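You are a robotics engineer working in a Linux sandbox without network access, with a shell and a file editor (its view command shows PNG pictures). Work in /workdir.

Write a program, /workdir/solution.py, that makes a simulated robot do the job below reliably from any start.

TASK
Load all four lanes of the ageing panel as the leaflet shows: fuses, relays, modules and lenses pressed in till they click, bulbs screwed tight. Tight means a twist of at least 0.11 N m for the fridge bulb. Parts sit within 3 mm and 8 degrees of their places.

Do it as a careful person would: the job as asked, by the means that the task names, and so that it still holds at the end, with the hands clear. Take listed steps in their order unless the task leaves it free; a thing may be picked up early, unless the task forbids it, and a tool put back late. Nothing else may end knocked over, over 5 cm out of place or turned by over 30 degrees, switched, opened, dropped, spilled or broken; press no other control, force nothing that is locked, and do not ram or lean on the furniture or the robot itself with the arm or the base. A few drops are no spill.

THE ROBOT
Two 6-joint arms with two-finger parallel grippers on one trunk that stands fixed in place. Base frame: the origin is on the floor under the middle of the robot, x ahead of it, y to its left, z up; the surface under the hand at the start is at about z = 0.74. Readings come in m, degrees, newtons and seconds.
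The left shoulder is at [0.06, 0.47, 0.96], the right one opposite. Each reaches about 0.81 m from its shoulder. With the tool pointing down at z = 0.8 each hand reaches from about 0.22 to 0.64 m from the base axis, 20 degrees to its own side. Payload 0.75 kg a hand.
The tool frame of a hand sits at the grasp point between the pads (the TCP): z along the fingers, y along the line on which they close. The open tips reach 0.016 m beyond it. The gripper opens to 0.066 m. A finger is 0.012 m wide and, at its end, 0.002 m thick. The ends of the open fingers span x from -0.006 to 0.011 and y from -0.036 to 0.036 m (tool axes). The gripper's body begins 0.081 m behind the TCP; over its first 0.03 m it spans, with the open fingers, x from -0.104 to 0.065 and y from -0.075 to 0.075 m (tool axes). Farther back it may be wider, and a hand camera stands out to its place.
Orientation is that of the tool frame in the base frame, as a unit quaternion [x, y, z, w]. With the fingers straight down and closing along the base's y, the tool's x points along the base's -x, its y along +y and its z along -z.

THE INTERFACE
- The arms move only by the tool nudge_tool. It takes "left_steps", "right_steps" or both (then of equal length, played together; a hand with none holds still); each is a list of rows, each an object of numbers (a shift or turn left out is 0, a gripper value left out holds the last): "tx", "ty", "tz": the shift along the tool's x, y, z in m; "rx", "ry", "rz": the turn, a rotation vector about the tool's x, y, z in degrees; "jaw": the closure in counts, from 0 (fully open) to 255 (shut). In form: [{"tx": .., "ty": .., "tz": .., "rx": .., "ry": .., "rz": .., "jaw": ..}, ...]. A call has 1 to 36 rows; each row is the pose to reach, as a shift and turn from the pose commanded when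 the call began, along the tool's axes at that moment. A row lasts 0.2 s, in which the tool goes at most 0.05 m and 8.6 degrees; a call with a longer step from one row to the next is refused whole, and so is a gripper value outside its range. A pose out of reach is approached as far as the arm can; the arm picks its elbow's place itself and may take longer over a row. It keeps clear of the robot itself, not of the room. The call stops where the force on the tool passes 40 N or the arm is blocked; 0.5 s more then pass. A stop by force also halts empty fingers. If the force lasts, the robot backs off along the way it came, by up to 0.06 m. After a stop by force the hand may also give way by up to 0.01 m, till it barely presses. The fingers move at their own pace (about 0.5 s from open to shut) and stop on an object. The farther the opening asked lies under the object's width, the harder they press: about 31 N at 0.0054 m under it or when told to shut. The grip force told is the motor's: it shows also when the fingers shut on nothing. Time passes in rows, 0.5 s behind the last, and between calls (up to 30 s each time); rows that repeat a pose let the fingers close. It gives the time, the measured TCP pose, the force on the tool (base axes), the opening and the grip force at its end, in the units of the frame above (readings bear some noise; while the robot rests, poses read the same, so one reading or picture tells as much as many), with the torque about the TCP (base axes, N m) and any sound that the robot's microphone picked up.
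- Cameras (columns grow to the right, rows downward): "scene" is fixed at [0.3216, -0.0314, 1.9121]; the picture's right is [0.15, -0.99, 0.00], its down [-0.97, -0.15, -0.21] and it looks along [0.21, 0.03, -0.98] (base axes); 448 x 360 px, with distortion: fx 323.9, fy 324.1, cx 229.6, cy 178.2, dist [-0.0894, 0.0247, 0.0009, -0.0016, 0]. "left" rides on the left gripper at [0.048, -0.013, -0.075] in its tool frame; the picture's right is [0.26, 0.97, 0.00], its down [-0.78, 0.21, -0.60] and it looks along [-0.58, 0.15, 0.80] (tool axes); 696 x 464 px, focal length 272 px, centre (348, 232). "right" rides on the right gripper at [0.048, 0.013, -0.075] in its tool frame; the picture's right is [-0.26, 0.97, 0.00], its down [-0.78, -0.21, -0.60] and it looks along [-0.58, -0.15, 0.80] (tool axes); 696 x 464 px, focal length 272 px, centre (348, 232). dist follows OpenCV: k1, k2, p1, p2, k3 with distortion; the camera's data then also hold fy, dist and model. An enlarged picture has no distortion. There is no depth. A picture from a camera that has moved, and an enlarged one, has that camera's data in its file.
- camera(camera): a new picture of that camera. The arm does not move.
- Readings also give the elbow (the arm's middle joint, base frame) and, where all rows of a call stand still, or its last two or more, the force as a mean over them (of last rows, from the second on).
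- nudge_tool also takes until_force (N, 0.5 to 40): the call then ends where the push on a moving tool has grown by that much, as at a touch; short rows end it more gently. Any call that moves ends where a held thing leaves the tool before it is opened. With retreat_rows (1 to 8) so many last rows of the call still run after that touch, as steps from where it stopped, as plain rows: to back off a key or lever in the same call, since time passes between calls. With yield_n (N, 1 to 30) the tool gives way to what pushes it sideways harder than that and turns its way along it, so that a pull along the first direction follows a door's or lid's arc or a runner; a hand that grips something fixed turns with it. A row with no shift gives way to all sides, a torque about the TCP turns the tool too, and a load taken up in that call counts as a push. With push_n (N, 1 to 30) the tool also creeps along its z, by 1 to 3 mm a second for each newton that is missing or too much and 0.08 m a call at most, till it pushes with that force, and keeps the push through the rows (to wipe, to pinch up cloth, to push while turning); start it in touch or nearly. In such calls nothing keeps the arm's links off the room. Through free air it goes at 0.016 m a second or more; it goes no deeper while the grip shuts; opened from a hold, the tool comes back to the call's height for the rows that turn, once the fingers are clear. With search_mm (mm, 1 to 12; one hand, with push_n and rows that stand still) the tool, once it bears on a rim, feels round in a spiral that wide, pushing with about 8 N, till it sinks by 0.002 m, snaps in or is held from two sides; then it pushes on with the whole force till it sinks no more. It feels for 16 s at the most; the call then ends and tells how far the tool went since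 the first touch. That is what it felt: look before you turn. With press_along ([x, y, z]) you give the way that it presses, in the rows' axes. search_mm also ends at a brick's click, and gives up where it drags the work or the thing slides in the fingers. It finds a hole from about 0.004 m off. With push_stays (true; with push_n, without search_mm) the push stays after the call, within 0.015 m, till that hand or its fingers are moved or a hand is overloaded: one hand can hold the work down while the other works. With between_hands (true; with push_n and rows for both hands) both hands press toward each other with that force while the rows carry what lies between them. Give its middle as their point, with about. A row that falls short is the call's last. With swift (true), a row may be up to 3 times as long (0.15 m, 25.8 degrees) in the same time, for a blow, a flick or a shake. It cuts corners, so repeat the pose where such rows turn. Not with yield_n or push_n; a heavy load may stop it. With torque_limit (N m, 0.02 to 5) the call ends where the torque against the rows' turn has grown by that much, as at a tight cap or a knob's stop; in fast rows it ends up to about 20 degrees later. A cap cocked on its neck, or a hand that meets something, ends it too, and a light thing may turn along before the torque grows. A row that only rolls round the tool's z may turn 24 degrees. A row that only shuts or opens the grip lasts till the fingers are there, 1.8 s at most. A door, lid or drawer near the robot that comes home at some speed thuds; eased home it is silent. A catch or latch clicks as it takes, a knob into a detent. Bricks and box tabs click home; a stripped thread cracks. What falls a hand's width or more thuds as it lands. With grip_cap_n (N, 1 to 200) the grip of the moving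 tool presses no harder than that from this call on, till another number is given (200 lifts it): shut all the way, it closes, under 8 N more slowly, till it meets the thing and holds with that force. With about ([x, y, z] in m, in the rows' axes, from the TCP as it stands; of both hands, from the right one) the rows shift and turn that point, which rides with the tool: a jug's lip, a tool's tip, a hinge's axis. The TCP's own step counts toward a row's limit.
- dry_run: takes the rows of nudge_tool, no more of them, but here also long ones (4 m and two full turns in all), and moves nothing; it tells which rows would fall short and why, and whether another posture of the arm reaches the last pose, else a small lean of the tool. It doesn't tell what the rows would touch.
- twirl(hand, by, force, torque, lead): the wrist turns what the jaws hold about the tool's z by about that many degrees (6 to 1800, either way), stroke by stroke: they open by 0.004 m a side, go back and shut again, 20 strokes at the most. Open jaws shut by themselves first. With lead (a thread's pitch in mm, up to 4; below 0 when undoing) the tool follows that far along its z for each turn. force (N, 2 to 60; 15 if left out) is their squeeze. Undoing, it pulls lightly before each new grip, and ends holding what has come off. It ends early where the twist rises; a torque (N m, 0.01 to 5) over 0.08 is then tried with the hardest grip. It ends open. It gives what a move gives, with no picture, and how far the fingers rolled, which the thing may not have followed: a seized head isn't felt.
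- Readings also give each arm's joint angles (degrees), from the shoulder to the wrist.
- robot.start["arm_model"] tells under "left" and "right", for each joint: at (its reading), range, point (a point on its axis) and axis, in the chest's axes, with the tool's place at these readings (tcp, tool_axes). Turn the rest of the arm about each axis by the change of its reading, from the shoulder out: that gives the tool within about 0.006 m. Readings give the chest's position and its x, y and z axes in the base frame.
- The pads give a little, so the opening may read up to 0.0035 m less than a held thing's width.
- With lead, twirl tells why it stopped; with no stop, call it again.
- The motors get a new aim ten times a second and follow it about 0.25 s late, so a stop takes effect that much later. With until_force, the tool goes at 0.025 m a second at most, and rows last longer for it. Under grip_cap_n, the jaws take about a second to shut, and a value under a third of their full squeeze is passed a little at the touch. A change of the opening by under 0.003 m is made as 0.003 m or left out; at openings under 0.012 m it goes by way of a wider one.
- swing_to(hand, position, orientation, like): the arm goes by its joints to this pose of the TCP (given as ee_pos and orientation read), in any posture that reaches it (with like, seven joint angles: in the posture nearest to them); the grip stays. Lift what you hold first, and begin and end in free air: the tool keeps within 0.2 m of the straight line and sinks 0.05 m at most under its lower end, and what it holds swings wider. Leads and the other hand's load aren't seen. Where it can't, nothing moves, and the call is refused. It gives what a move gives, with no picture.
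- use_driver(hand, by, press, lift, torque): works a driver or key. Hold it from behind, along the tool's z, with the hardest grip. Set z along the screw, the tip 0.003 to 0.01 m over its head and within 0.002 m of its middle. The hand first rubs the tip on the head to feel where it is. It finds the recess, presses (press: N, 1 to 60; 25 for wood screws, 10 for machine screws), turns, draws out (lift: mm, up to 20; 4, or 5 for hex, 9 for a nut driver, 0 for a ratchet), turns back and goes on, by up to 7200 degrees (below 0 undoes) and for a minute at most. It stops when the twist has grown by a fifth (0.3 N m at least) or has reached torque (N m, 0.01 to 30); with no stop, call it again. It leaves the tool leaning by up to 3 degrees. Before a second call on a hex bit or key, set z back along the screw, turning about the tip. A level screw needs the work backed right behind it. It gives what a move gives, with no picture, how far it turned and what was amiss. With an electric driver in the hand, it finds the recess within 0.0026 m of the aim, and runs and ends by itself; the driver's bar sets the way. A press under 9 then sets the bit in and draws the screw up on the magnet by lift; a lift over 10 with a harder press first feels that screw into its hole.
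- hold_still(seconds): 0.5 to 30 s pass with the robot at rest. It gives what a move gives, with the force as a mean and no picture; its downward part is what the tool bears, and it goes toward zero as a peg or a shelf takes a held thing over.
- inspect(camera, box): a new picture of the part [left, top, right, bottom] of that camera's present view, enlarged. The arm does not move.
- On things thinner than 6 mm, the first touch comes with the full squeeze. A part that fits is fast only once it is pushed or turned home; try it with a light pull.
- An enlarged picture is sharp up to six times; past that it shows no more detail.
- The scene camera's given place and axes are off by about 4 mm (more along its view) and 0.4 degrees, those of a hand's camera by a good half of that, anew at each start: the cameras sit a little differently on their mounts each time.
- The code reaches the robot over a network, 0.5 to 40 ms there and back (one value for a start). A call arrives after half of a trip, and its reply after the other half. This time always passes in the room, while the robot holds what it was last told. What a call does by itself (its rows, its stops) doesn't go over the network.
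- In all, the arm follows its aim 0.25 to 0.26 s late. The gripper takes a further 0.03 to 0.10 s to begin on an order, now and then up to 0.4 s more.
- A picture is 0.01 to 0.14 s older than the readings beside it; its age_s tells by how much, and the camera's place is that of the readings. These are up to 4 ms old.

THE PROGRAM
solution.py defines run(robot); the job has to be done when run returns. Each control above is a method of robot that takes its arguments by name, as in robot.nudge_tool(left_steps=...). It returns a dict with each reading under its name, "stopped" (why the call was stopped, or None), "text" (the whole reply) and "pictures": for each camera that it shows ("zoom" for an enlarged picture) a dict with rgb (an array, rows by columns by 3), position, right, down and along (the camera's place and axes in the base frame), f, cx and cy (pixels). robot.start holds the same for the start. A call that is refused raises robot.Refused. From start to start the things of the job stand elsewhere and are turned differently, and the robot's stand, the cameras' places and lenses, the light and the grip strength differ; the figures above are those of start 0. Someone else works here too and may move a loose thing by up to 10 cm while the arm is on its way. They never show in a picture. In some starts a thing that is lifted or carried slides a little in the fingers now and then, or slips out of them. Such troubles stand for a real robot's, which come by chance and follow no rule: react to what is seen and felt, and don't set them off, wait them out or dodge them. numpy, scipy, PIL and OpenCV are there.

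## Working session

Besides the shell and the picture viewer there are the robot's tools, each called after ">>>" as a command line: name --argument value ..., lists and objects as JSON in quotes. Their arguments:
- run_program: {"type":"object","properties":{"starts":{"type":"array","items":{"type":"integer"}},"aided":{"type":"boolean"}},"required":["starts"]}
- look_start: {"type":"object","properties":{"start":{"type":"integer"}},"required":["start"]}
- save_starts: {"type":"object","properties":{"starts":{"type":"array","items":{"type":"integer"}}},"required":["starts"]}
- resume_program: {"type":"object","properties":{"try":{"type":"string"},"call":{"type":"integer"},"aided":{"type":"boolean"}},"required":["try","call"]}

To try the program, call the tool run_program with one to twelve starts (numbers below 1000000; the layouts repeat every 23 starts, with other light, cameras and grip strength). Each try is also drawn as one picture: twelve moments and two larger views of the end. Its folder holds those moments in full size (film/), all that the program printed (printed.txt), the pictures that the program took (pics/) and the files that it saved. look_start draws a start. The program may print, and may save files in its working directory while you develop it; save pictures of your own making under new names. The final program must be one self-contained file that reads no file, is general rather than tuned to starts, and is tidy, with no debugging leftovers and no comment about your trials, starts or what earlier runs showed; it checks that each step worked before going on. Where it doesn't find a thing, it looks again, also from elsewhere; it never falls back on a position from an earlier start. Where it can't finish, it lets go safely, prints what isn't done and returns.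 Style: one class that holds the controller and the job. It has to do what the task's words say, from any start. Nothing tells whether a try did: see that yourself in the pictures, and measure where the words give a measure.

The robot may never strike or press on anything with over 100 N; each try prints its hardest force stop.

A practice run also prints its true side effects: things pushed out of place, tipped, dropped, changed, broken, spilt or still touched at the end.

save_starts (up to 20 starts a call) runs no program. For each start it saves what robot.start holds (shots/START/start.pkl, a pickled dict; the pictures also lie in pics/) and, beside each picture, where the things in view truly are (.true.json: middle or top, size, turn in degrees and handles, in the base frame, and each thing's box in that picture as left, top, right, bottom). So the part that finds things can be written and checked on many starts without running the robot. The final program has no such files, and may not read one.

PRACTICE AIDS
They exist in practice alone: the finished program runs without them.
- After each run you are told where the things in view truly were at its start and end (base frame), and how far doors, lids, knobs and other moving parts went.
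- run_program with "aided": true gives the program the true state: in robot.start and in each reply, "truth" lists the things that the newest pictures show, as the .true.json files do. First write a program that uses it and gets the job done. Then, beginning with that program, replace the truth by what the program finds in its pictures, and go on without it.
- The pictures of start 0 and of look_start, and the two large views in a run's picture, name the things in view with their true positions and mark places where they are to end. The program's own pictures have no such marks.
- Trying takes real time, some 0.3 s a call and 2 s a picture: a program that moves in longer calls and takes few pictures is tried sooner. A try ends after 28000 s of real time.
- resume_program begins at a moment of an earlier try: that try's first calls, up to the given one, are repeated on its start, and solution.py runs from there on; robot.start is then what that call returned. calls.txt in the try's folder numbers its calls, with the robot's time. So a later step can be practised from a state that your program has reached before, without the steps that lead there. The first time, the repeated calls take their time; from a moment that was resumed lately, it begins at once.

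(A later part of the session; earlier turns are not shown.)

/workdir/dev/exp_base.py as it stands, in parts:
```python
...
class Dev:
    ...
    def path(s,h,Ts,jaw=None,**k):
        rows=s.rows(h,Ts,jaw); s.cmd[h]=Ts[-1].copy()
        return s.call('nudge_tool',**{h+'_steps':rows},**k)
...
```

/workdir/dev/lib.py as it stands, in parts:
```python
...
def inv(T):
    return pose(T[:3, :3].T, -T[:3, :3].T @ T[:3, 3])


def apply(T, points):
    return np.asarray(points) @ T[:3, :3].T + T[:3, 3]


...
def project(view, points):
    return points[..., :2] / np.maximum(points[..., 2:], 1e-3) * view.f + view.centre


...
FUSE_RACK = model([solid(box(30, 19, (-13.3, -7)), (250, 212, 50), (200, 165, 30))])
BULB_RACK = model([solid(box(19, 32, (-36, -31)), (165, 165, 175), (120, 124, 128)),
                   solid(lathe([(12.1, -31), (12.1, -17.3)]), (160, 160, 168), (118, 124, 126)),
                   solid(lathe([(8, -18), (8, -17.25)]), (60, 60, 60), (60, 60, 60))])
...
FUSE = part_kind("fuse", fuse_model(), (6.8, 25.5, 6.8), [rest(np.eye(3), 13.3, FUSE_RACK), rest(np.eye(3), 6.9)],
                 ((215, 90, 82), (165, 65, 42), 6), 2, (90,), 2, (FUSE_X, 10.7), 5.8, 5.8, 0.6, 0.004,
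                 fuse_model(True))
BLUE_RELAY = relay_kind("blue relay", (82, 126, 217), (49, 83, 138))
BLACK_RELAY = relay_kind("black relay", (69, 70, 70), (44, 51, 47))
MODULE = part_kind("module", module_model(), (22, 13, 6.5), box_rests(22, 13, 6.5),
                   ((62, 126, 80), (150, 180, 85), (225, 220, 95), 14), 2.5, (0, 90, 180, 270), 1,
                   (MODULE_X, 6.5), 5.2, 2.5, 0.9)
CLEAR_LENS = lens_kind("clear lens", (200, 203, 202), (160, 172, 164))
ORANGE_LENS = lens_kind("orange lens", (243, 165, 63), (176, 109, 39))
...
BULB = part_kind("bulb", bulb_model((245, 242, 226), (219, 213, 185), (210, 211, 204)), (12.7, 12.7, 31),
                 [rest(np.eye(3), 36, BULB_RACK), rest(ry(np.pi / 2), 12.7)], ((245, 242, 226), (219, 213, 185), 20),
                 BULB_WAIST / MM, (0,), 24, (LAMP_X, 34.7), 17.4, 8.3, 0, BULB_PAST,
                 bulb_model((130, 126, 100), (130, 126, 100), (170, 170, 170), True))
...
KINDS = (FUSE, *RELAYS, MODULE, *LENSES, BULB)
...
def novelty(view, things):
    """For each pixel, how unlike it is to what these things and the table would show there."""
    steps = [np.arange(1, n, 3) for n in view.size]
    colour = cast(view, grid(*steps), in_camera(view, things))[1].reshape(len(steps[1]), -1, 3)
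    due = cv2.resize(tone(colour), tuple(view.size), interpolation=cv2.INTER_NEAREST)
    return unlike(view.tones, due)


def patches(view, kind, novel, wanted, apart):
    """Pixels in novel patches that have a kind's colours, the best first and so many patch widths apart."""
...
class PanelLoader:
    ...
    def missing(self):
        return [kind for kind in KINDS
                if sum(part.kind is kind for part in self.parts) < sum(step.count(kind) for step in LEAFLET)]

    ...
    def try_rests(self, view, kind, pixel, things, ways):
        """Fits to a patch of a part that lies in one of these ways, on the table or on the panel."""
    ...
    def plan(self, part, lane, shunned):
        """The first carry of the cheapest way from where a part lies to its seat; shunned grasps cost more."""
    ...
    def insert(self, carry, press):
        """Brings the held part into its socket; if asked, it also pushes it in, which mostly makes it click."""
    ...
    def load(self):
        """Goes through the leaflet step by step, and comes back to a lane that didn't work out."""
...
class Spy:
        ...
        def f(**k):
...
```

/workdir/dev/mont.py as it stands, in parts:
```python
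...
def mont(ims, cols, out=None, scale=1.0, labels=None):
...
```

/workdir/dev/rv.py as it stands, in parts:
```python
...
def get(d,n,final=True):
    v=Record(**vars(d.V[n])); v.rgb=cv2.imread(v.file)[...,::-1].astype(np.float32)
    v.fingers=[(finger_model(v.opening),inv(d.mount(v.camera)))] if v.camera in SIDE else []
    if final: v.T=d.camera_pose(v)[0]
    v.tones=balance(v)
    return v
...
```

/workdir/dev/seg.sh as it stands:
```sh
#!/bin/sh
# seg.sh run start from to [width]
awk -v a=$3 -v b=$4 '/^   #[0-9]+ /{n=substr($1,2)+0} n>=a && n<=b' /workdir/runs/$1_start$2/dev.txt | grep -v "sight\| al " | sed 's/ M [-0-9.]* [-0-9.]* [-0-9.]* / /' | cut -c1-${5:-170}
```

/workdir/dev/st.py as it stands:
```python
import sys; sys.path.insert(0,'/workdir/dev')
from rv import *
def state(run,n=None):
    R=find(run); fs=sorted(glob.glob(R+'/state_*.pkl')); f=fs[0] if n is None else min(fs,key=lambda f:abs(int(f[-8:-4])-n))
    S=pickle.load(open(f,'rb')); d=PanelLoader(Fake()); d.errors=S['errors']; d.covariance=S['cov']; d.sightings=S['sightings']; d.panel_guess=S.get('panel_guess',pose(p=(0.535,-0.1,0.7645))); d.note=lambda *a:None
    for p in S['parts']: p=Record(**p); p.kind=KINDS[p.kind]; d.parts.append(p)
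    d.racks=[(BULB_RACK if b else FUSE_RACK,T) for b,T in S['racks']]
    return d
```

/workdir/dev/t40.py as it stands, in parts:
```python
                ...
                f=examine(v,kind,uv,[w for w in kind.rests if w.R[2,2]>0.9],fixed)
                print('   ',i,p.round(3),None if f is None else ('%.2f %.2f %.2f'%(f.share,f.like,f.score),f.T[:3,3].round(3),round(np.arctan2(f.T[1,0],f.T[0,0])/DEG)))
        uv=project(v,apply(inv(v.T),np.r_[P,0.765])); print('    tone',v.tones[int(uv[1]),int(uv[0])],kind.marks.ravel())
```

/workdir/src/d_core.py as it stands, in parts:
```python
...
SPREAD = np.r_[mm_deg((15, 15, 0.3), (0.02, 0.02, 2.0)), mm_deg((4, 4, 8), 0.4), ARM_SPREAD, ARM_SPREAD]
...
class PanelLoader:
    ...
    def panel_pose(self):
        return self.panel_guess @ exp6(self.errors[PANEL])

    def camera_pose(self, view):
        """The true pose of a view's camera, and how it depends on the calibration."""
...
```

```bash
cd /workdir; cat > dev/drops.py <<'EOF'
import sys; sys.path.insert(0,'/workdir/dev')
from st import *
NAMES={'banded fuse':FUSE,'blue relay':BLUE_RELAY,'black relay':BLACK_RELAY,'chip module':MODULE,'clear lens':CLEAR_LENS,'orange lens':ORANGE_LENS,'fridge bulb':BULB}
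def cases(run):
    for R in sorted(glob.glob('/workdir/runs/%s*'%run)):
        n=0
        for l in open(R+'/dev.txt'):
            w=l.split()
            if w and w[0][0]=='#': n=int(w[0][1:])
            if 'NOTE DROP' in l: yield R,n,l.split('DROP')[1].split('[')[0].strip()
def survey_views(d,n):
    ns=[k for k in sorted(d.V) if k>n and d.V[k].camera!='extra']
    i=next(i for i,k in enumerate(ns) if d.V[k].camera=='scene'); return ns[i:i+18], ns[i+18:i+26]
def lost(d,R,n,name):
    """true record of the dropped part"""
    tiles,_=survey_views(d,n); kind=next(k for k in KINDS if k.name==name); s=state(R,max(int(f[-8:-4]) for f in glob.glob(R+'/state_*.pkl') if int(f[-8:-4])<n))
    T=[]
    for k in tiles:
        for t in d.V[k].truth or []:
            if NAMES.get(t['name']) is kind and not any(np.allclose(t['centre'],u['centre'],atol=0.003) for u in T): T.append(t)
    P=[p for p in s.parts if p.kind is kind]
    if not T: return None,s
    t=max(T,key=lambda t:min(np.linalg.norm(p.T[:3,3]-t['centre']) for p in P))
    if min(np.linalg.norm(p.T[:3,3]-t['centre']) for p in P)<0.016: t=None
    gone=max(P,key=lambda p:min(np.linalg.norm(p.T[:3,3]-u['centre']) for u in T if u is not t) if len(T)>1 else 0); s.gone=gone
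    return t,s
if __name__=='__main__':
    ims=[];ns=[];D={}
    for R,n,name in cases(sys.argv[1]):
        d=D.setdefault(R,None) or load(R); D[R]=d
        t,s=lost(d,R,n,name); print(R[-7:],n,name,t and (t['centre'],t['yaw'],t['tilt']))
        if t is None: continue
        best=None
        for k in survey_views(d,n)[0]:
            v=d.V[k]; v.T=d.camera_pose(v)[0]; uv=project(v,apply(inv(v.T),np.array(t['centre'])+[-0.003,0,0])); r=np.abs(uv/v.size-0.5).max()
            if best is None or r<best[0]: best=r,k,uv
        im=cv2.imread(d.V[best[1]].file); ims.append(cv2.resize(cv2.getRectSubPix(im,(170,170),tuple(map(float,best[2]))),(240,240),interpolation=cv2.INTER_CUBIC)); ns.append(R.split('start')[1]+':%d'%n)
    mont(ims,6,'/workdir/v/a.png',1,ns)
EOF
python3 dev/drops.py 044
```

```text
_start1 102 fuse ([0.537, 0.147, 0.747], -45.0, 40)
_start1 281 black relay ([0.574, -0.132, 0.786], -60.0, 70)
_start1 522 module ([0.418, -0.364, 0.746], -64.0, 0)
_start1 625 orange lens ([0.574, -0.347, 0.763], 90.0, 141)
start12 160 fuse ([0.538, 0.096, 0.747], -47.0, 104)
start12 330 blue relay ([0.467, -0.1, 0.775], 88.0, 90)
start12 1179 module None
start14 80 fuse ([0.539, -0.15, 0.771], -75.0, 88)
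start14 420 blue relay ([0.563, -0.205, 0.782], -88.0, 1)
start14 596 module ([0.49, -0.198, 0.784], -90.0, 1)
start14 785 clear lens ([0.485, -0.024, 0.786], 79.0, 157)
_start3 129 fuse ([0.522, -0.086, 0.779], -85.0, 49)
_start3 367 black relay ([0.511, 0.147, 0.751], 91.0, 90)
_start3 641 module ([0.52, -0.293, 0.75], -176.0, 16)
_start3 727 orange lens ([0.497, -0.335, 0.751], 132.0, 180)
_start6 126 fuse ([0.521, -0.06, 0.778], -89.0, 63)
_start6 310 black relay ([0.501, -0.055, 0.781], -174.0, 92)
_start6 1027 module ([0.469, 0.005, 0.771], -89.0, 0)
_start6 1196 clear lens ([0.588, -0.326, 0.758], 23.0, 90)
_start9 58 fuse ([0.559, 0.128, 0.747], -7.0, 9)
_start9 418 black relay ([0.413, 0.135, 0.758], -63.0, 0)
_start9 566 module ([0.469, -0.065, 0.772], -89.0, 0)
_start9 718 clear lens ([0.523, -0.187, 0.79], -107.0, 23)
_start9 828 bulb None
```

View /workdir/v/a.png

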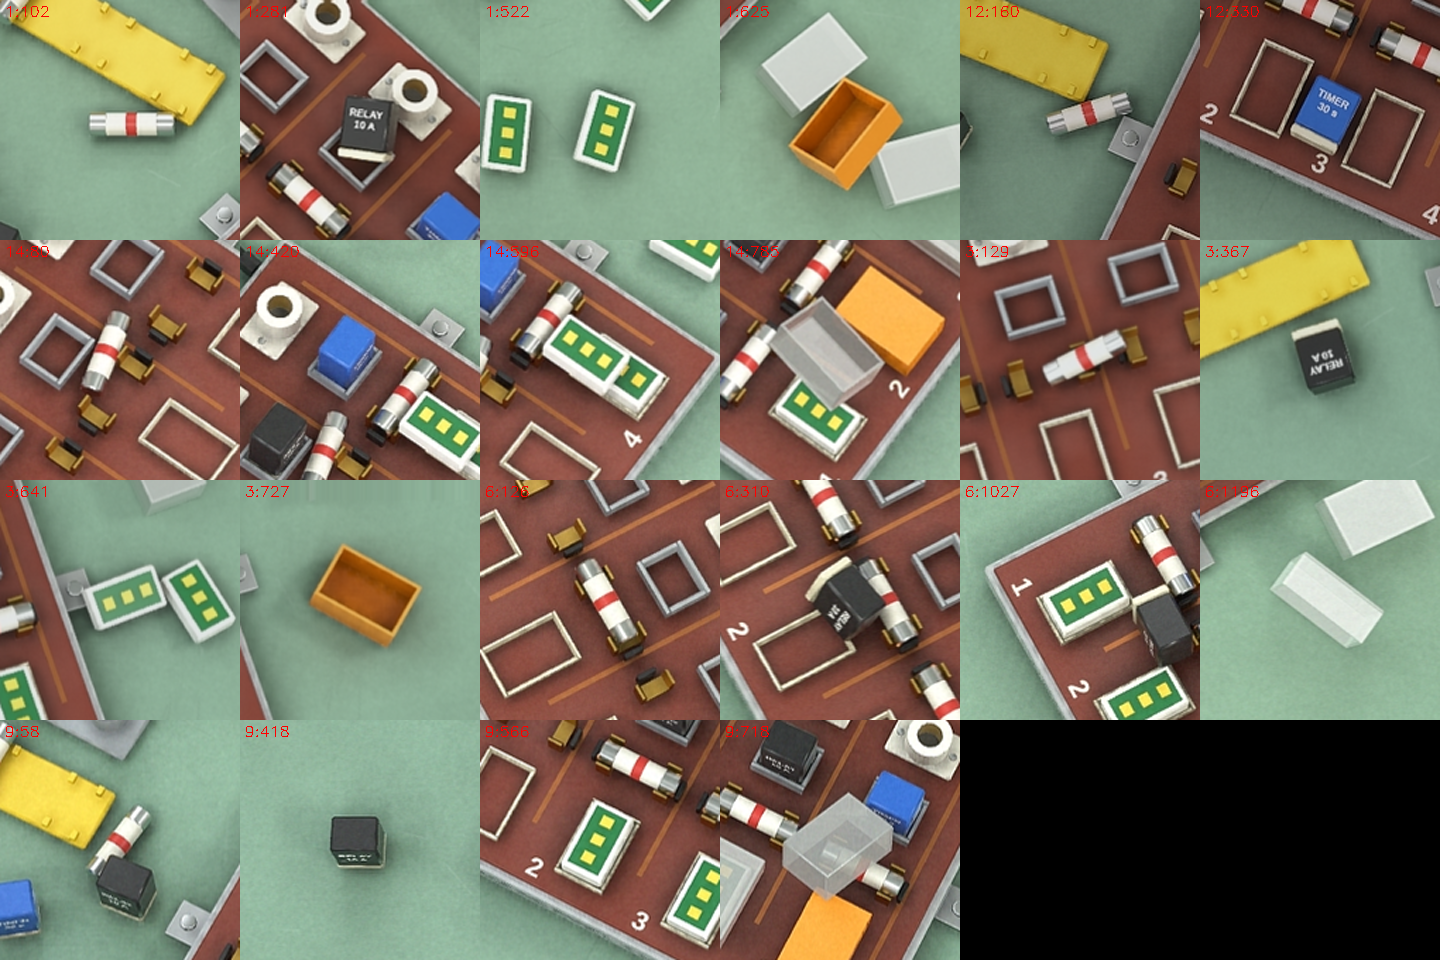

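```bash
cd /workdir; cat > /tmp/t5.py <<'EOF'
import sys; sys.path.insert(0,'/workdir/dev')
from drops import *
for R,n,name in cases('044'):
    key=R.split('start')[1]+':%d'%n
    if key not in ('1:281','12:160','12:330','14:80','6:310','6:1196','9:58','3:367','1:625'): continue
    d=load(R); t,s=lost(d,R,n,name); s.parts=[p for p in s.parts if p is not s.gone]; kind=s.gone.kind
    P=np.array(t['centre'])+s.panel_pose()[:3,3]-[0.534,-0.1,0.7645]; print(key,name,P,t['yaw'],t['tilt'],[k.name for k in s.missing()])
    things=[(a,T) for a,T in s.things() if a is not FUSE_RACK and a is not BULB_RACK]; out=[]
    for k in survey_views(d,n)[0]:
        v=get(d,k); uv=project(v,apply(inv(v.T),P))
        if np.abs(uv/v.size-0.5).max()>0.33: continue
        px=patches(v,kind,novelty(v,things),np.ones(v.rgb.shape[:2]),0.5)
        near=[p for p in px if np.linalg.norm(p-uv)<30]; print('   view',k,'patches',len(px),'near',len(near))
        fits=[f for p in near for f in s.try_rests(v,kind,p,things,kind.rests)]
        for f in sorted(fits,key=lambda f:-f.score)[:3]: print('       %.2f %.2f %.2f'%(f.share,f.like,f.score),((f.T[:3,3]-P)*1e3).round(),f.T[2,:3].round(2))
        break
    f=max(fits,key=lambda f:f.score,default=None)
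    if f:
        part=Record(kind=kind,T=f.T,socket=None,home=False); s.parts.append(part); c=s.plan(part,0,0); print('   plan',c and (c.hand,round(c.cost,1)))
EOF
python3 /tmp/t5.py; dev/seg.sh 044 6 594 612 150; grep -n "TROUBLE" -B12 runs/044_start12/dev.txt | grep -B12 "TROUBLE home" | grep -v "sight\| al " | cut -c1-170 | head -30
```

```text
1:281 black relay [ 0.571 -0.139  0.786] -60.0 70 ['black relay']
   view 300 patches 20 near 10
       0.14 0.48 0.47 [-4. -0.  7.] [-0.01 -0.08  1.  ]
       0.37 0.24 0.46 [-2.  6. 10.] [ 0.15 -0.06  0.99]
       0.44 0.07 0.36 [-14. -17.  29.] [-0.18  0.08  0.98]
   plan ('right', np.float64(10.7))
1:625 orange lens [ 0.572 -0.354  0.763] 90.0 141 ['orange lens']
   view 641 patches 6 near 4
       0.65 0.20 0.85 [ -1.  -4. -11.] [0. 0. 1.]
       0.65 0.17 0.82 [ -2.  -2. -11.] [0. 0. 1.]
       0.63 0.18 0.81 [ -0.  -3. -11.] [-0. -0.  1.]
   plan ('right', np.float64(5.1))
12:160 fuse [0.537 0.093 0.747] -47.0 104 ['fuse']
   view 182 patches 20 near 8
       0.92 0.48 1.20 [ 4. -0.  0.] [ 0. -0.  1.]
       0.92 0.48 1.20 [ 4. -0.  0.] [ 0. -0.  1.]
       0.92 0.48 1.20 [ 4. -0.  0.] [ 0. -0.  1.]
   plan None
12:330 blue relay [ 0.466 -0.103  0.775] 88.0 90 ['blue relay']
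   view 349 patches 14 near 14
       0.98 0.54 1.38 [-2. -1. 57.] [-0.14 -0.13  0.98]
       0.97 0.55 1.37 [ 0.  0. 37.] [-0.15 -0.14  0.98]
       0.98 0.52 1.36 [-1. -0. 44.] [-0.15 -0.08  0.98]
   plan ('right', np.float64(15.7))
14:80 fuse [ 0.545 -0.148  0.771] -75.0 88 ['fuse']
   view 99 patches 20 near 0
3:367 black relay [0.508 0.143 0.751] 91.0 90 ['black relay']
   view 392 patches 20 near 20
       0.95 0.58 1.32 [0. 1. 0.] [-1.  0.  0.]
       0.95 0.58 1.32 [0. 1. 0.] [-1.  0.  0.]
       0.95 0.58 1.32 [0. 1. 0.] [-1.  0.  0.]
   plan ('left', np.float64(9.2))
6:310 black relay [ 0.5   -0.058  0.781] -174.0 92 ['black relay']
   view 332 patches 20 near 15
       0.24 0.46 0.55 [ -2. -11.  28.] [ 0.14 -0.12  0.98]
       0.47 0.43 0.54 [ 4.  4. 15.] [ 0.01  0.99 -0.15]
       0.14 0.52 0.50 [-1. -1. 16.] [0.08 0.09 0.99]
   plan ('left', np.float64(10.3))
6:1196 clear lens [ 0.588 -0.329  0.758] 23.0 90 ['clear lens']
   view 1215 patches 17 near 8
       1.00 0.63 1.43 [0. 1. 0.] [-0.  1.  0.]
       1.00 0.63 1.43 [0. 1. 0.] [-0.  1.  0.]
       1.00 0.63 1.43 [0. 1. 0.] [-0.  1.  0.]
   plan ('right', np.float64(19.0))
9:58 fuse [0.551 0.128 0.747] -7.0 9 ['fuse']
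   view 82 patches 20 near 7
       0.85 0.49 1.15 [ 3. -0. -0.] [-0. -0.  1.]
       0.84 0.50 1.13 [ 3. -0. -0.] [-0.  0.  1.]
       0.82 0.51 1.13 [ 2. -0. -0.] [-0. -0.  1.]
   plan None
   #594 nu r 11  t 1313.1 p 59.6 -687.6 968.9 F 0 -5 1 w 65.9 0.0 
   ===== module 3
PLAN module right cost 2.0 from [ 0.483 -0.504  0.746] yaw 34 lean 10 q [-7, 31, 109, 11, 34, -48] to 3 [ 0.468 -0.208  0.771] yaw -0 lean 10 q [36, 3
911-   #777 nu l 5  t 1266.5 p 561.2 11.7 816.8 F 1 -2 4 M 0.09 0.07 0.1 w 3.2 0.4 stops so far: 2, the hardest at 40 N
912-   #778 nu l 6  t 1268.2 p 561.5 12.2 816.4 F -1 2 17 M 0.15 -0.15 0.09 w 3.0 0.1 stops so far: 2, the hardest at 40 N
913-   pressed 12 [ 0.13  0.28 -0.37 -1.06  0.92  0.68]
914-   #779 nu l 6  t 1269.9 p 561.7 12.6 816.3 F 0 1 25 M 0.0 -0.3 -0.09 w 3.0 0.0 stops so far: 2, the hardest at 40 N
915-   pressed 19 [ 0.21  0.5  -0.44 -1.74  1.37  0.77]
916-   #780 nu l 6  t 1271.6 p 561.8 12.9 816.4 F -4 10 28 M -0.05 -0.31 -0.14 w 3.0 0.0 stops so far: 2, the hardest at 40 N
917-   pressed 24 [ 0.19  0.71 -0.31 -2.43  2.33  1.47]
918-   #781 nu l 3  t 1272.8 p 562.1 12.2 819.0 F -1 1 0 M 0.13 0.04 0.05 w 3.0 0.1 stops so far: 2, the hardest at 40 N
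919-   #782 nu l 4  t 1274.1 p 562.3 13.2 834.5 F 10 -12 -5 M -0.21 0.03 -0.08 w 3.0 0.0 stops so far: 2, the hardest at 40 N
920-   #783 nu l 1  t 1275.0 p 561.5 14.2 835.1 F 0 2 -2 M -0.11 -0.02 -0.12 w 40.0 0.1 stops so far: 2, the hardest at 40 N
922-   home blue relay 1.00 1.00 [-0.38 -0.4   0.07 -1.77 -1.15 -1.3 ] at [563.9   1.2 782. ] [([0.563, 0.005, 0.782], 90.0, 0)]
923:   TROUBLE home
--
1015-   #839 nu l 5  t 1335.9 p 563.7 13.6 816.8 F -6 8 8 M -0.13 0.0 -0.11 w 3.2 0.2 stops so far: 4, the hardest at 40 N
1016-   #840 nu l 6  t 1337.6 p 563.3 12.9 816.5 F 2 -2 18 M 0.16 -0.21 0.08 w 3.2 0.1 stops so far: 4, the hardest at 40 N
1017-   pressed 12 [-0.47 -0.89 -0.29 -0.94  0.35  0.57]
1018-   #841 nu l 6  t 1339.3 p 561.7 10.9 816.3 F -3 4 28 M 0.08 -0.33 -0.12 w 3.2 0.1 stops so far: 4, the hardest at 40 N
1019-   pressed 19 [-2.29 -3.05 -0.46 -1.69  1.27  0.72]
1020-   #842 nu l 6  t 1341.0 p 560.7 10.6 816.4 F -4 6 34 M 0.02 -0.38 -0.19 w 3.0 0.1 stops so far: 4, the hardest at 40 N
1021-   pressed 24 [-3.39 -3.46 -0.37 -2.22  1.67  0.97]
1022-   #843 nu l 3  t 1342.2 p 561.2 9.8 818.4 F -6 9 2 M -0.1 -0.02 -0.14 w 3.2 0.1 stops so far: 4, the hardest at 40 N
1023-   #844 nu l 4  t 1343.5 p 560.9 13.8 828.0 F 1 -2 -3 M -0.06 -0.08 -0.16 w 3.2 0.0 stops so far: 4, the hardest at 40 N
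1024-   #845 nu l 1  t 1344.6 p 561.0 13.8 828.5 F 4 -5 -4 M -0.12 0.01 -0.04 w 40.3 0.1 stops so far: 4, the hardest at 40 N
1026-   home blue relay 0.98 0.90 [ 0.21 -0.03 -0.23 -0.2  -0.74  0.22] at [564.7   1.6 781.6] [([0.563, 0.005, 0.782], 90.0, 0)]
1027:   TROUBLE home
```

```bash
cd /workdir; python3 dev/brief.py 44:12 0 999 700 | grep -A3 "== blue relay 0" | cut -c1-700; dev/seg.sh 044 12 738 772 170 | cut -c1-175| head -50; python3 dev/brief.py 44:6 0 999 400 | grep -A3 "== module 3" | cut -c1-400;  dev/seg.sh 044 6 596 615 150
```

```text
== blue relay 0
  #677 r c15.9 -1/17>None 150/10: f(0.76,0.42) TROUBLE carry
  #690 r c15.8 -1/18>None 150/15: f(0.79,0.55)
  #710 r c16.3 -6/26>None 150/5: f(0.97,0.94)
   #738 nu l 6  t 1221.8 p 559.7 9.6 814.5 F 0 -1 2 w 27.0 29.0 stops so far: 2, the hardest at 40 N
   held blue relay 0.96 0.73 [ 0.63  0.04  0.03 -0.18 -0.34 -0.07] at [565.3  -1.1 799.2] [([0.563, 0.002, 0.8], 89.0, 1)]
   #740 nu l 2  t 1223.1 p 559.6 10.9 813.0 F 1 -2 -1 w 27.0 28.8 stops so far: 2, the hardest at 40 N
   #741 nu l 5  t 1224.6 p 559.0 12.2 804.3 F -6 5 5 w 27.0 29.2 stops so far: 2, the hardest at 40 N
   held blue relay 0.94 0.75 [-0.39 -0.07  0.19 -0.1  -0.99 -0.31] at [564.2   1.8 789.1] [([0.563, 0.005, 0.789], 89.0, 1)]
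   off [ 0.83  0.1   7.08 -0.33 -1.21 -0.36]
   #743 nu l 6  t 1226.8 p 559.7 13.0 798.5 F 2 -3 17 w 27.0 29.1 stops so far: 2, the hardest at 40 N
   pressed 12 [ 0.53  0.65 -5.87 -1.2   0.98  0.98]
   held blue relay 0.92 0.67 [ 1.31  0.08  0.74  0.29  6.84 -0.18] at [566.    2.4 784. ] [([0.563, 0.005, 0.783], 90.0, 2)]
   after [-0.03  0.19  2.18 -1.28  6.54  0.41]
   #745 nu l 6  t 1228.9 p 559.8 13.0 797.1 F -2 5 25 w 27.0 28.4 stops so far: 2, the hardest at 40 N
   pressed 20 [-0.14 -0.17 -1.47 -1.    1.43  0.19]
   held blue relay 0.94 0.75 [ 0.3   0.2  -0.19  1.94 -6.6   0.65] at [566.1   2.4 782.3] [([0.563, 0.005, 0.782], 90.0, 2)]
   after [ 1.5   0.53  0.22 -0.41  1.35  1.21]
   #747 nu l 3  t 1230.5 p 559.5 12.7 796.9 F 6 -7 -2 w 27.0 29.3 stops so far: 2, the hardest at 40 N
   #748 nu l 1  t 1231.2 p 559.5 12.6 796.9 F 3 -4 -1 w 39.0 0.1 stops so far: 2, the hardest at 40 N
   #749 nu l 5  t 1232.7 p 558.1 13.4 823.9 F 5 -6 -5 w 39.0 0.0 stops so far: 2, the hardest at 40 N
   home blue relay 0.95 0.80 [-0.09  0.37  0.6  -2.21  0.72  0.19] at [564.    2.1 782.5] [([0.563, 0.005, 0.782], 90.0, 2)]
   #751 nu l 1  t 1234.1 p 558.2 14.2 824.5 F 2 -1 -4 w 3.7 0.0 stops so far: 2, the hardest at 40 N
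   #752 nu l 3  t 1235.2 p 560.6 12.2 823.5 F -9 10 1 w 3.7 0.0 stops so far: 2, the hardest at 40 N
   #753 nu l 2  t 1236.2 p 561.6 11.0 821.5 F 4 -5 0 w 3.7 0.1 stops so far: 2, the hardest at 40 N
   #754 nu l 2  t 1237.1 p 562.1 11.6 821.2 F -4 4 0 w 3.7 0.2 stops so far: 2, the hardest at 40 N
   #755 nu l 5  t 1238.6 p 561.9 12.4 817.3 F -4 5 4 w 3.7 0.1 stops so far: 2, the hardest at 40 N
   #756 nu l 6  t 1240.3 p 562.3 12.2 816.4 F -5 6 17 w 3.7 0.1 stops so far: 2, the hardest at 40 N
   pressed 12 [ 0.21 -0.44 -0.84 -1.07  0.95  0.42]
   #757 nu l 6  t 1242.1 p 562.4 12.1 816.2 F 2 0 24 w 3.7 0.0 stops so far: 2, the hardest at 40 N
   pressed 19 [ 0.26 -0.66 -1.02 -1.57  1.17  0.71]
   #758 nu l 6  t 1243.8 p 562.5 12.5 816.3 F 0 4 28 w 3.5 0.0 stops so far: 2, the hardest at 40 N
   pressed 24 [ 0.26 -0.36 -0.9  -2.12  1.77  1.09]
   #759 nu l 3  t 1244.9 p 562.0 12.3 816.7 F -3 5 -1 w 3.7 0.1 stops so far: 2, the hardest at 40 N
   #760 nu l 4  t 1246.2 p 562.3 11.4 836.0 F 2 -2 -5 w 3.7 0.0 stops so far: 2, the hardest at 40 N
   #761 nu l 1  t 1247.2 p 562.4 11.0 838.7 F 5 -7 -4 w 39.8 0.1 stops so far: 2, the hardest at 40 N
   home blue relay 0.95 0.94 [-0.26  0.04  0.06 -0.04  0.29  0.02] at [563.8   2.  781.7] [([0.563, 0.005, 0.782], 90.0, 0)]
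   #763 nu l 1  t 1248.5 p 562.6 10.9 839.5 F 9 -10 -4 w 3.5 0.0 stops so far: 2, the hardest at 40 N
   #764 nu l 5  t 1250.1 p 561.6 12.3 823.5 F 1 -1 2 w 3.5 0.0 stops so far: 2, the hardest at 40 N
   #765 nu l 2  t 1251.0 p 561.1 11.5 821.0 F -1 2 0 w 3.5 0.1 stops so far: 2, the hardest at 40 N
   #766 nu l 2  t 1251.9 p 563.1 12.4 820.2 F 4 -7 0 w 3.5 0.0 stops so far: 2, the hardest at 40 N
   #767 nu l 5  t 1253.5 p 562.3 13.4 816.7 F -6 8 4 w 3.7 0.1 stops so far: 2, the hardest at 40 N
   #768 nu l 6  t 1255.2 p 562.7 13.9 816.4 F 0 1 17 w 3.7 0.1 stops so far: 2, the hardest at 40 N
   pressed 12 [ 0.25  0.33 -0.26 -0.91  0.96  0.61]
   #769 nu l 6  t 1256.9 p 562.7 14.2 816.5 F 1 2 25 w 3.7 0.4 stops so far: 2, the hardest at 40 N
   pressed 19 [ 0.16  0.53 -0.14 -1.32  1.31  0.68]
   #770 nu l 6  t 1258.6 p 562.9 14.6 816.5 F 0 4 32 w 3.5 0.1 stops so far: 2, the hardest at 40 N
   pressed 24 [ 0.24  0.74 -0.11 -2.04  1.76  0.87]
   #771 nu l 3  t 1259.8 p 562.4 14.9 816.9 F 6 -9 -2 w 3.5 0.0 stops so far: 2, the hardest at 40 N
   #772 nu l 4  t 1261.1 p 561.0 14.1 833.7 F 1 -1 -4 w 3.5 0.3 stops so far: 2, the hardest at 40 N
== module 3
  #594 r c2.0 34/10>3 -0/10: f(0.99,1.00) TROUBLE carry
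  #632 r c2.1 35/5>3 -0/5: f(0.99,0.99) TROUBLE carry
  #670 r c2.1 34/15>3 -0/15: f(0.99,0.97) TROUBLE carry
   #613 nu r 35  t 1351.6 p 476.8 -499.4 773.5 F -5 1 2 w 36.6 0.0 
   find module 0.99 1.00 [-0.44  0.76  1.81 -0.    0.   -0.25] at [ 482.8 -502.8  748.3] [([0.485, -0.501, 0.746], -56.0, 0)]
   #615 nu r 3  t 1352.9 p 476.2 -500.5 760.1 F -6 1 2 w 36.6 0.1 
```

```bash
cd /workdir; awk '/^   #[0-9]+ /{n=substr($1,2)+0} n>=613 && n<=632' runs/044_start6/dev.txt | cut -c1-170 | head -24; cat > /tmp/t6.py <<'EOF'
import sys; sys.path.insert(0,'/workdir/dev')
from st import *
for f in sorted(glob.glob('runs/044_start6/state_*.pkl'))[:14]:
    S=pickle.load(open(f,'rb')); print(f[-8:-4],(S['errors']/SPREAD)[27:].round(1),(S['errors']/SPREAD)[:6].round(1))
EOF
python3 /tmp/t6.py; python3 dev/brief.py 43:236 0 999 300 | grep -A1 "== module 3"; grep -A12 "===== module 3" runs/043_start236/dev.txt | cut -c1-150
```

```text
   #613 nu r 35  t 1351.6 p 476.8 -499.4 773.5 F -5 1 2 M 0.0 0.18 0.05 w 36.6 0.0 
   find module 0.99 1.00 [-0.44  0.76  1.81 -0.    0.   -0.25] at [ 482.8 -502.8  748.3] [([0.485, -0.501, 0.746], -56.0, 0)]
   #615 nu r 3  t 1352.9 p 476.2 -500.5 760.1 F -6 1 2 M -0.02 -0.16 -0.08 w 36.6 0.1 
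   al [ 8.24  0.15 13.42 -1.69  1.96  1.36]
   #616 nu r 2  t 1353.8 p 478.7 -500.8 759.0 F 7 0 -5 M 0.01 0.13 0.07 w 36.6 0.0 
   al [ 4.84  0.28 14.52 -2.72  4.92  1.46]
   #617 nu r 2  t 1354.8 p 480.9 -498.6 760.5 F 8 0 -4 M 0.07 0.14 0.12 w 36.6 0.1 
   al [ 1.78 -2.1  12.96 -3.75  7.68  0.57]
   #618 nu r 2  t 1355.7 p 482.2 -496.2 761.3 F 7 -1 -5 M -0.01 0.09 0.09 w 36.6 0.1 
   al [-0.26 -4.81 12.05 -5.08  9.92 -0.74]
   #619 nu r 5  t 1357.3 p 481.6 -496.6 759.7 F -6 0 2 M -0.03 -0.21 -0.11 w 36.6 0.1 
   al [ 2.67 -3.59  6.52 -1.34  2.55  0.91]
   #620 nu r 2  t 1358.2 p 483.8 -497.8 761.2 F 8 -1 -4 M 0.02 0.16 0.07 w 36.6 0.0 
   al [-0.32 -2.56  5.01 -2.27  5.18  0.77]
   #621 nu r 2  t 1359.1 p 484.8 -495.4 762.2 F 6 -1 -4 M -0.01 0.16 0.09 w 36.6 0.0 
   al [-1.98 -5.19  3.96 -3.34  7.21 -0.02]
   #622 nu r 2  t 1360.1 p 486.6 -493.2 764.6 F 6 0 -5 M 0.04 0.15 0.11 w 36.6 0.1 
   al [-4.39 -7.74  1.48 -4.72  9.05 -0.85]
   #623 nu r 2  t 1361.0 p 487.5 -494.0 765.6 F 7 -1 -5 M 0.09 0.13 0.09 w 36.6 0.1 
   al [-5.89 -7.33  0.34 -6.23 10.86 -1.46]
   #624 nu r 2  t 1362.0 p 484.9 -490.8 765.6 F 7 -1 -4 M 0.05 0.1 0.1 w 36.6 0.1 
   al [ -3.73 -10.88   0.22  -7.56  12.11  -2.43]
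   #625 nu r 2  t 1362.9 p 486.5 -492.6 767.7 F 4 0 -4 M -0.11 -0.04 -0.01 w 36.6 0.1 
   al [-6.06 -9.22 -2.04 -8.31 14.49 -2.63]
0046 [-0.1 -0.7  0.8  0.2  0.  -1.   0.3 -1.4  0.2 -1.   0.1 -1.   0.7 -0.7  0.5] [-0.2 -0.5  0.  -0.9 -1.  -0.3]
0090 [-0.1 -0.5  0.6  0.2  0.1 -1.   0.2 -2.   0.2 -1.   0.1 -1.   0.6 -0.5  0.6] [-0.2 -0.5 -0.1 -2.2 -2.1 -0.3]
0176 [-0.2 -0.4  0.6  0.2  0.1 -1.   0.2 -2.   0.2 -1.   0.1 -1.   0.5 -0.4  0.6] [-0.2 -0.5 -0.1 -2.8 -2.6 -0.3]
0231 [-0.1 -0.5  0.6  0.2  0.1 -1.   0.2 -2.1  0.  -1.   0.1 -1.   0.4 -0.3  0.6] [-0.2 -0.5 -0.1 -3.2 -3.  -0.3]
0254 [-0.2 -0.5  0.6  0.2  0.1 -1.   0.2 -2.1  0.  -1.   0.1 -1.   0.4 -0.3  0.6] [-0.2 -0.5 -0.1 -3.1 -3.1 -0.3]
0297 [-0.2 -0.4  0.5  0.2  0.1 -1.   0.2 -2.1  0.2 -1.   0.1 -1.   0.5 -0.3  0.6] [-0.2 -0.5 -0.1 -4.2 -3.8 -0.3]
0396 [-0.2 -0.3  0.4  0.2  0.1 -1.   0.2 -2.   0.4 -1.   0.2 -1.   0.5 -0.3  0.6] [-0.2 -0.5 -0.1 -4.1 -3.8 -0.3]
0432 [-0.2 -0.3  0.4  0.2  0.1 -1.   0.2 -2.   0.4 -1.   0.2 -1.   0.5 -0.3  0.6] [-0.2 -0.5 -0.1 -4.1 -3.8 -0.3]
0473 [-0.2 -0.3  0.4  0.2  0.1 -1.   0.2 -1.5  0.1 -1.   0.2 -1.   0.4 -0.3  0.6] [-0.2 -0.5 -0.3 -3.5 -4.6 -0.3]
0511 [-0.2 -0.3  0.4  0.2  0.1 -1.   0.2 -1.5  0.1 -1.   0.2 -1.   0.4 -0.3  0.6] [-0.2 -0.5 -0.3 -3.5 -4.6 -0.3]
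0612 [-0.2 -0.3  0.4  0.2  0.1 -1.   0.2 -1.4  0.3 -1.   0.2 -1.   0.4 -0.3  0.6] [-0.1 -0.5 -0.3 -3.6 -4.9 -0.3]
1057 [-0.3  0.2  0.1  0.2  0.  -1.   0.2 -1.3  2.2 -1.   0.2 -0.7  0.7 -0.6  0.5] [-0.1 -0.5 -0.8 -5.3 -5.6 -0.3]
1081 [-0.2  0.1  0.1  0.2  0.  -1.   0.2 -1.5  2.1 -0.9  0.2 -0.7  0.6 -0.8  0.4] [-0.1 -0.5 -0.7 -5.6 -6.  -0.3]
1103 [-0.2 -0.   0.3  0.2 -0.  -1.   0.2 -1.5  1.7 -0.9  0.3 -0.7  0.6 -0.8  0.4] [-0.1 -0.5 -0.6 -5.6 -6.2 -0.3]
== module 3
  #382 r c2.0 34/10>3 -0/10: f(1.00,1.00) [-0.5 -0.3 1.9] SNAP p12:1.8 H(1.00|-0.5 -0.0 1.2|-0 0 0)
   ===== module 3
PLAN module right cost 2.0 from [ 0.481 -0.504  0.747] yaw 34 lean 10 q [-7, 30, 109, 11, 33, -48] to 3 [ 0.468 -0.207  0.771] yaw -0 lean 10 q [36, 3
   #384 nu l 36  t 590.5 p 300.3 425.1 929.7 F 6 -1 -1 M -0.01 -0.21 -0.04 w 38.9 0.1 
   #385 nu l 2  t 591.4 p 299.3 425.3 929.4 F 5 -2 -1 M 0.05 -0.11 -0.08 w 38.9 0.1 
   #386 nu r 20  t 596.0 p 486.5 -501.3 784.7 F -5 0 2 M -0.03 0.18 0.04 w 36.7 0.1 
   find module 1.00 1.00 [ 1.48  1.13  1.51 -0.    0.    0.09] at [ 482.5 -502.4  748. ] 
   #388 nu r 5  t 597.6 p 485.6 -500.7 765.3 F 1 0 2 M 0.0 0.19 0.05 w 36.7 0.0 
   al [-0.43  0.92  0.42 -0.09 -0.19  0.22]
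   #389 nu r 1 {'grip_cap_n': 200} t 598.5 p 485.8 -500.7 765.0 F 2 0 5 M 0.01 0.32 0.12 w 24.7 33.0 
   held module 0.97 0.91 [ 0.24  0.33 -0.05  0.48 -0.66  0.11] at [ 483.4 -503.1  748. ] 
   #391 nu r 3  t 599.9 p 484.3 -500.2 778.1 F 0 0 -5 M -0.01 -0.18 -0.03 w 24.7 33.9 
   #392 nu r 25  t 605.4 p 469.7 -203.4 808.5 F -6 -5 2 M 0.1 -0.05 0.0 w 24.7 32.5 
   sight 393 panel ('0.82 736', array([-0.05, -0.39, -0.13, -0.06, -0.08, -0.1 ]))
```

```bash
cd /workdir; grep "^   #[0-9]* [a-z]* r " runs/044_start6/dev.txt | awk '{n=substr($1,2)+0} n>=315 && n<=613' | grep -v "^   #\(3[5-9]\|51\|53\)" | sed 's/ M [-0-9.]* [-0-9.]* [-0-9.]* / /' | cut -c1-230 | tail -32; echo; cat runs/04[234]*/dev.txt | grep "^   #" | sed 's/.* w [-0-9.]* [-0-9.]* //' | sed 's/[0-9][0-9.]*/N/g' | cut -c1-200 | sort | uniq -c | sort -rn | head -20
```

```text
   #319 sw r 0  t 509.0 p 485.2 -27.8 904.8 F -1 0 -4 w 32.9 0.0 
   #320 nu r 36  t 516.8 p 277.4 -721.1 1013.3 F 4 -5 1 w 32.9 0.1 
   #321 nu r 14  t 520.1 p 78.5 -689.5 1002.0 F 1 -6 2 w 32.9 0.1 
   #349 nu r 34  t 596.1 p 376.0 -417.0 946.7 F -3 -1 0 w 65.9 0.0 
   #427 nu r 35  t 814.7 p 351.7 -394.0 947.1 F -6 -1 0 w 65.9 0.2 
   #429 nu r 14  t 825.9 p 550.8 -394.2 928.8 F -7 -1 0 w 65.9 0.1 
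   #431 nu r 15  t 833.5 p 418.8 -119.7 918.0 F -7 -7 -2 w 65.9 0.0 
   #433 nu r 26  t 862.7 p 303.7 -418.5 931.5 F 6 2 1 w 65.9 0.1 
   #476 nu r 34  t 941.1 p 79.7 -690.0 1001.4 F 0 0 -4 w 65.9 0.0 
   #504 nu r 32  t 1016.6 p 350.6 -442.8 948.0 F -6 0 0 w 65.9 0.1 
   #506 nu r 14  t 1028.9 p 550.8 -443.4 928.9 F -8 0 0 w 65.9 0.0 
   #508 nu r 15  t 1037.0 p 419.9 -170.8 919.0 F -6 -5 -1 w 65.9 0.0 
   #520 nu r 2  t 1094.6 p 490.5 -61.4 792.7 F 1 0 5 w 33.3 1.9 
   #521 nu r 2  t 1095.5 p 490.4 -61.5 792.3 F -1 -3 9 w 33.7 2.7 
   #522 nu r 2  t 1096.5 p 490.4 -61.4 792.3 F 0 -3 9 w 33.7 3.3 
   #523 nu r 2  t 1097.4 p 491.3 -61.3 791.2 F 0 -3 10 w 33.7 3.2 
   #524 nu r 2  t 1098.4 p 491.0 -61.3 791.2 F 2 -3 7 w 34.0 4.3 
   #525 nu r 2  t 1099.3 p 491.1 -61.3 791.2 F 0 -4 6 w 34.0 3.5 
   #526 nu r 1 {'grip_cap_n': 200} t 1100.2 p 493.4 -61.8 793.6 F 1 -2 7 w 27.8 33.3 
   #528 nu r 1  t 1102.1 p 493.8 -61.8 793.9 F 2 3 0 w 32.6 0.2 right hand out of reach, approached as far as the arm can: row 1 (row 1: the arm can't take that pose from this posture; short by 0.0 m and 3.0 degrees)
   #529 nu r 7  t 1104.0 p 484.1 -61.4 826.7 F 0 -1 -5 w 32.6 0.1 
   #551 nu r 36  t 1156.5 p 550.9 -488.0 911.3 F -7 -1 1 w 38.9 0.0 
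   #552 nu r 13  t 1159.6 p 530.7 -152.1 875.4 F -4 -3 2 w 38.9 0.0 
   #556 nu r 36  t 1170.4 p 152.3 -746.6 957.9 F 3 -4 -1 w 38.9 0.1 
   #557 nu r 11  t 1173.2 p 58.7 -686.1 967.1 F -1 -5 0 w 38.9 0.1 
   #585 nu r 36  t 1255.3 p 384.7 -420.7 934.1 F -6 -1 -1 w 65.9 0.1 
   #586 nu r 1  t 1256.1 p 384.9 -420.7 934.2 F -6 -1 -1 w 65.9 0.0 
   #588 nu r 16  t 1267.3 p 582.7 -425.0 922.8 F -9 0 -1 w 65.9 0.1 
   #590 nu r 15  t 1275.2 p 459.2 -149.5 918.3 F -7 -7 -1 w 65.9 0.0 
   #593 nu r 36  t 1310.4 p 186.7 -714.6 979.9 F 2 -6 0 w 65.9 0.0 
   #594 nu r 11  t 1313.1 p 59.6 -687.6 968.9 F 0 -5 1 w 65.9 0.0 
   #613 nu r 35  t 1351.6 p 476.8 -499.4 773.5 F -5 1 2 w 36.6 0.0 

  26614 
   2395 stops so far: N, the hardest at N N
    440 heard: snap
     23 heard: snap / stops so far: N, the hardest at N N
      5 stops so far: N, the hardest at N N / stopped in row N (left hand): the force on the tool passed its limit at N N (the readings are from after the stop); the commanded pose is now the measured one
      4 stops so far: N, the hardest at N N / stopped in row N (right hand): the force on the tool passed its limit at N N (the readings are from after the stop); the commanded pose is now the measured one
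      1 stops so far: N, the hardest at N N / stopped in row N (right hand): the arm was blocked; the commanded pose is now the measured one
      1 stopped in row N (right hand): the held thing left the tool; the commanded pose is now the measured one
      1 stopped in row N (left hand): the held thing left the tool; the commanded pose is now the measured one
      1 right hand out of reach, approached as far as the arm can: row N (row N: the arm would meet the robot's body; short by N m and N degrees) / stops so far: N, the hardest at N N
      1 right hand out of reach, approached as far as the arm can: row N (row N: the arm can't take that pose from this posture; short by N m and N degrees)
      1 right hand out of reach, approached as far as the arm can: row N (row N: joint N at its end (N is at the shoulder); short by N m and N degrees) / stops so far: N, the hardest at N N
      1 right hand out of reach, approached as far as the arm can: row N (row N: joint N at its end (N is at the shoulder); short by N m and N degrees)
      1 left hand out of reach, approached as far as the arm can: row N (row N: the arm would meet the robot's body; short by N m and N degrees)
      1 left hand out of reach, approached as far as the arm can: row N (row N: joint N at its end (N is at the shoulder); short by N m and N degrees)
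      1 heard: pop / stops so far: N, the hardest at N N
      1 heard: pop
```

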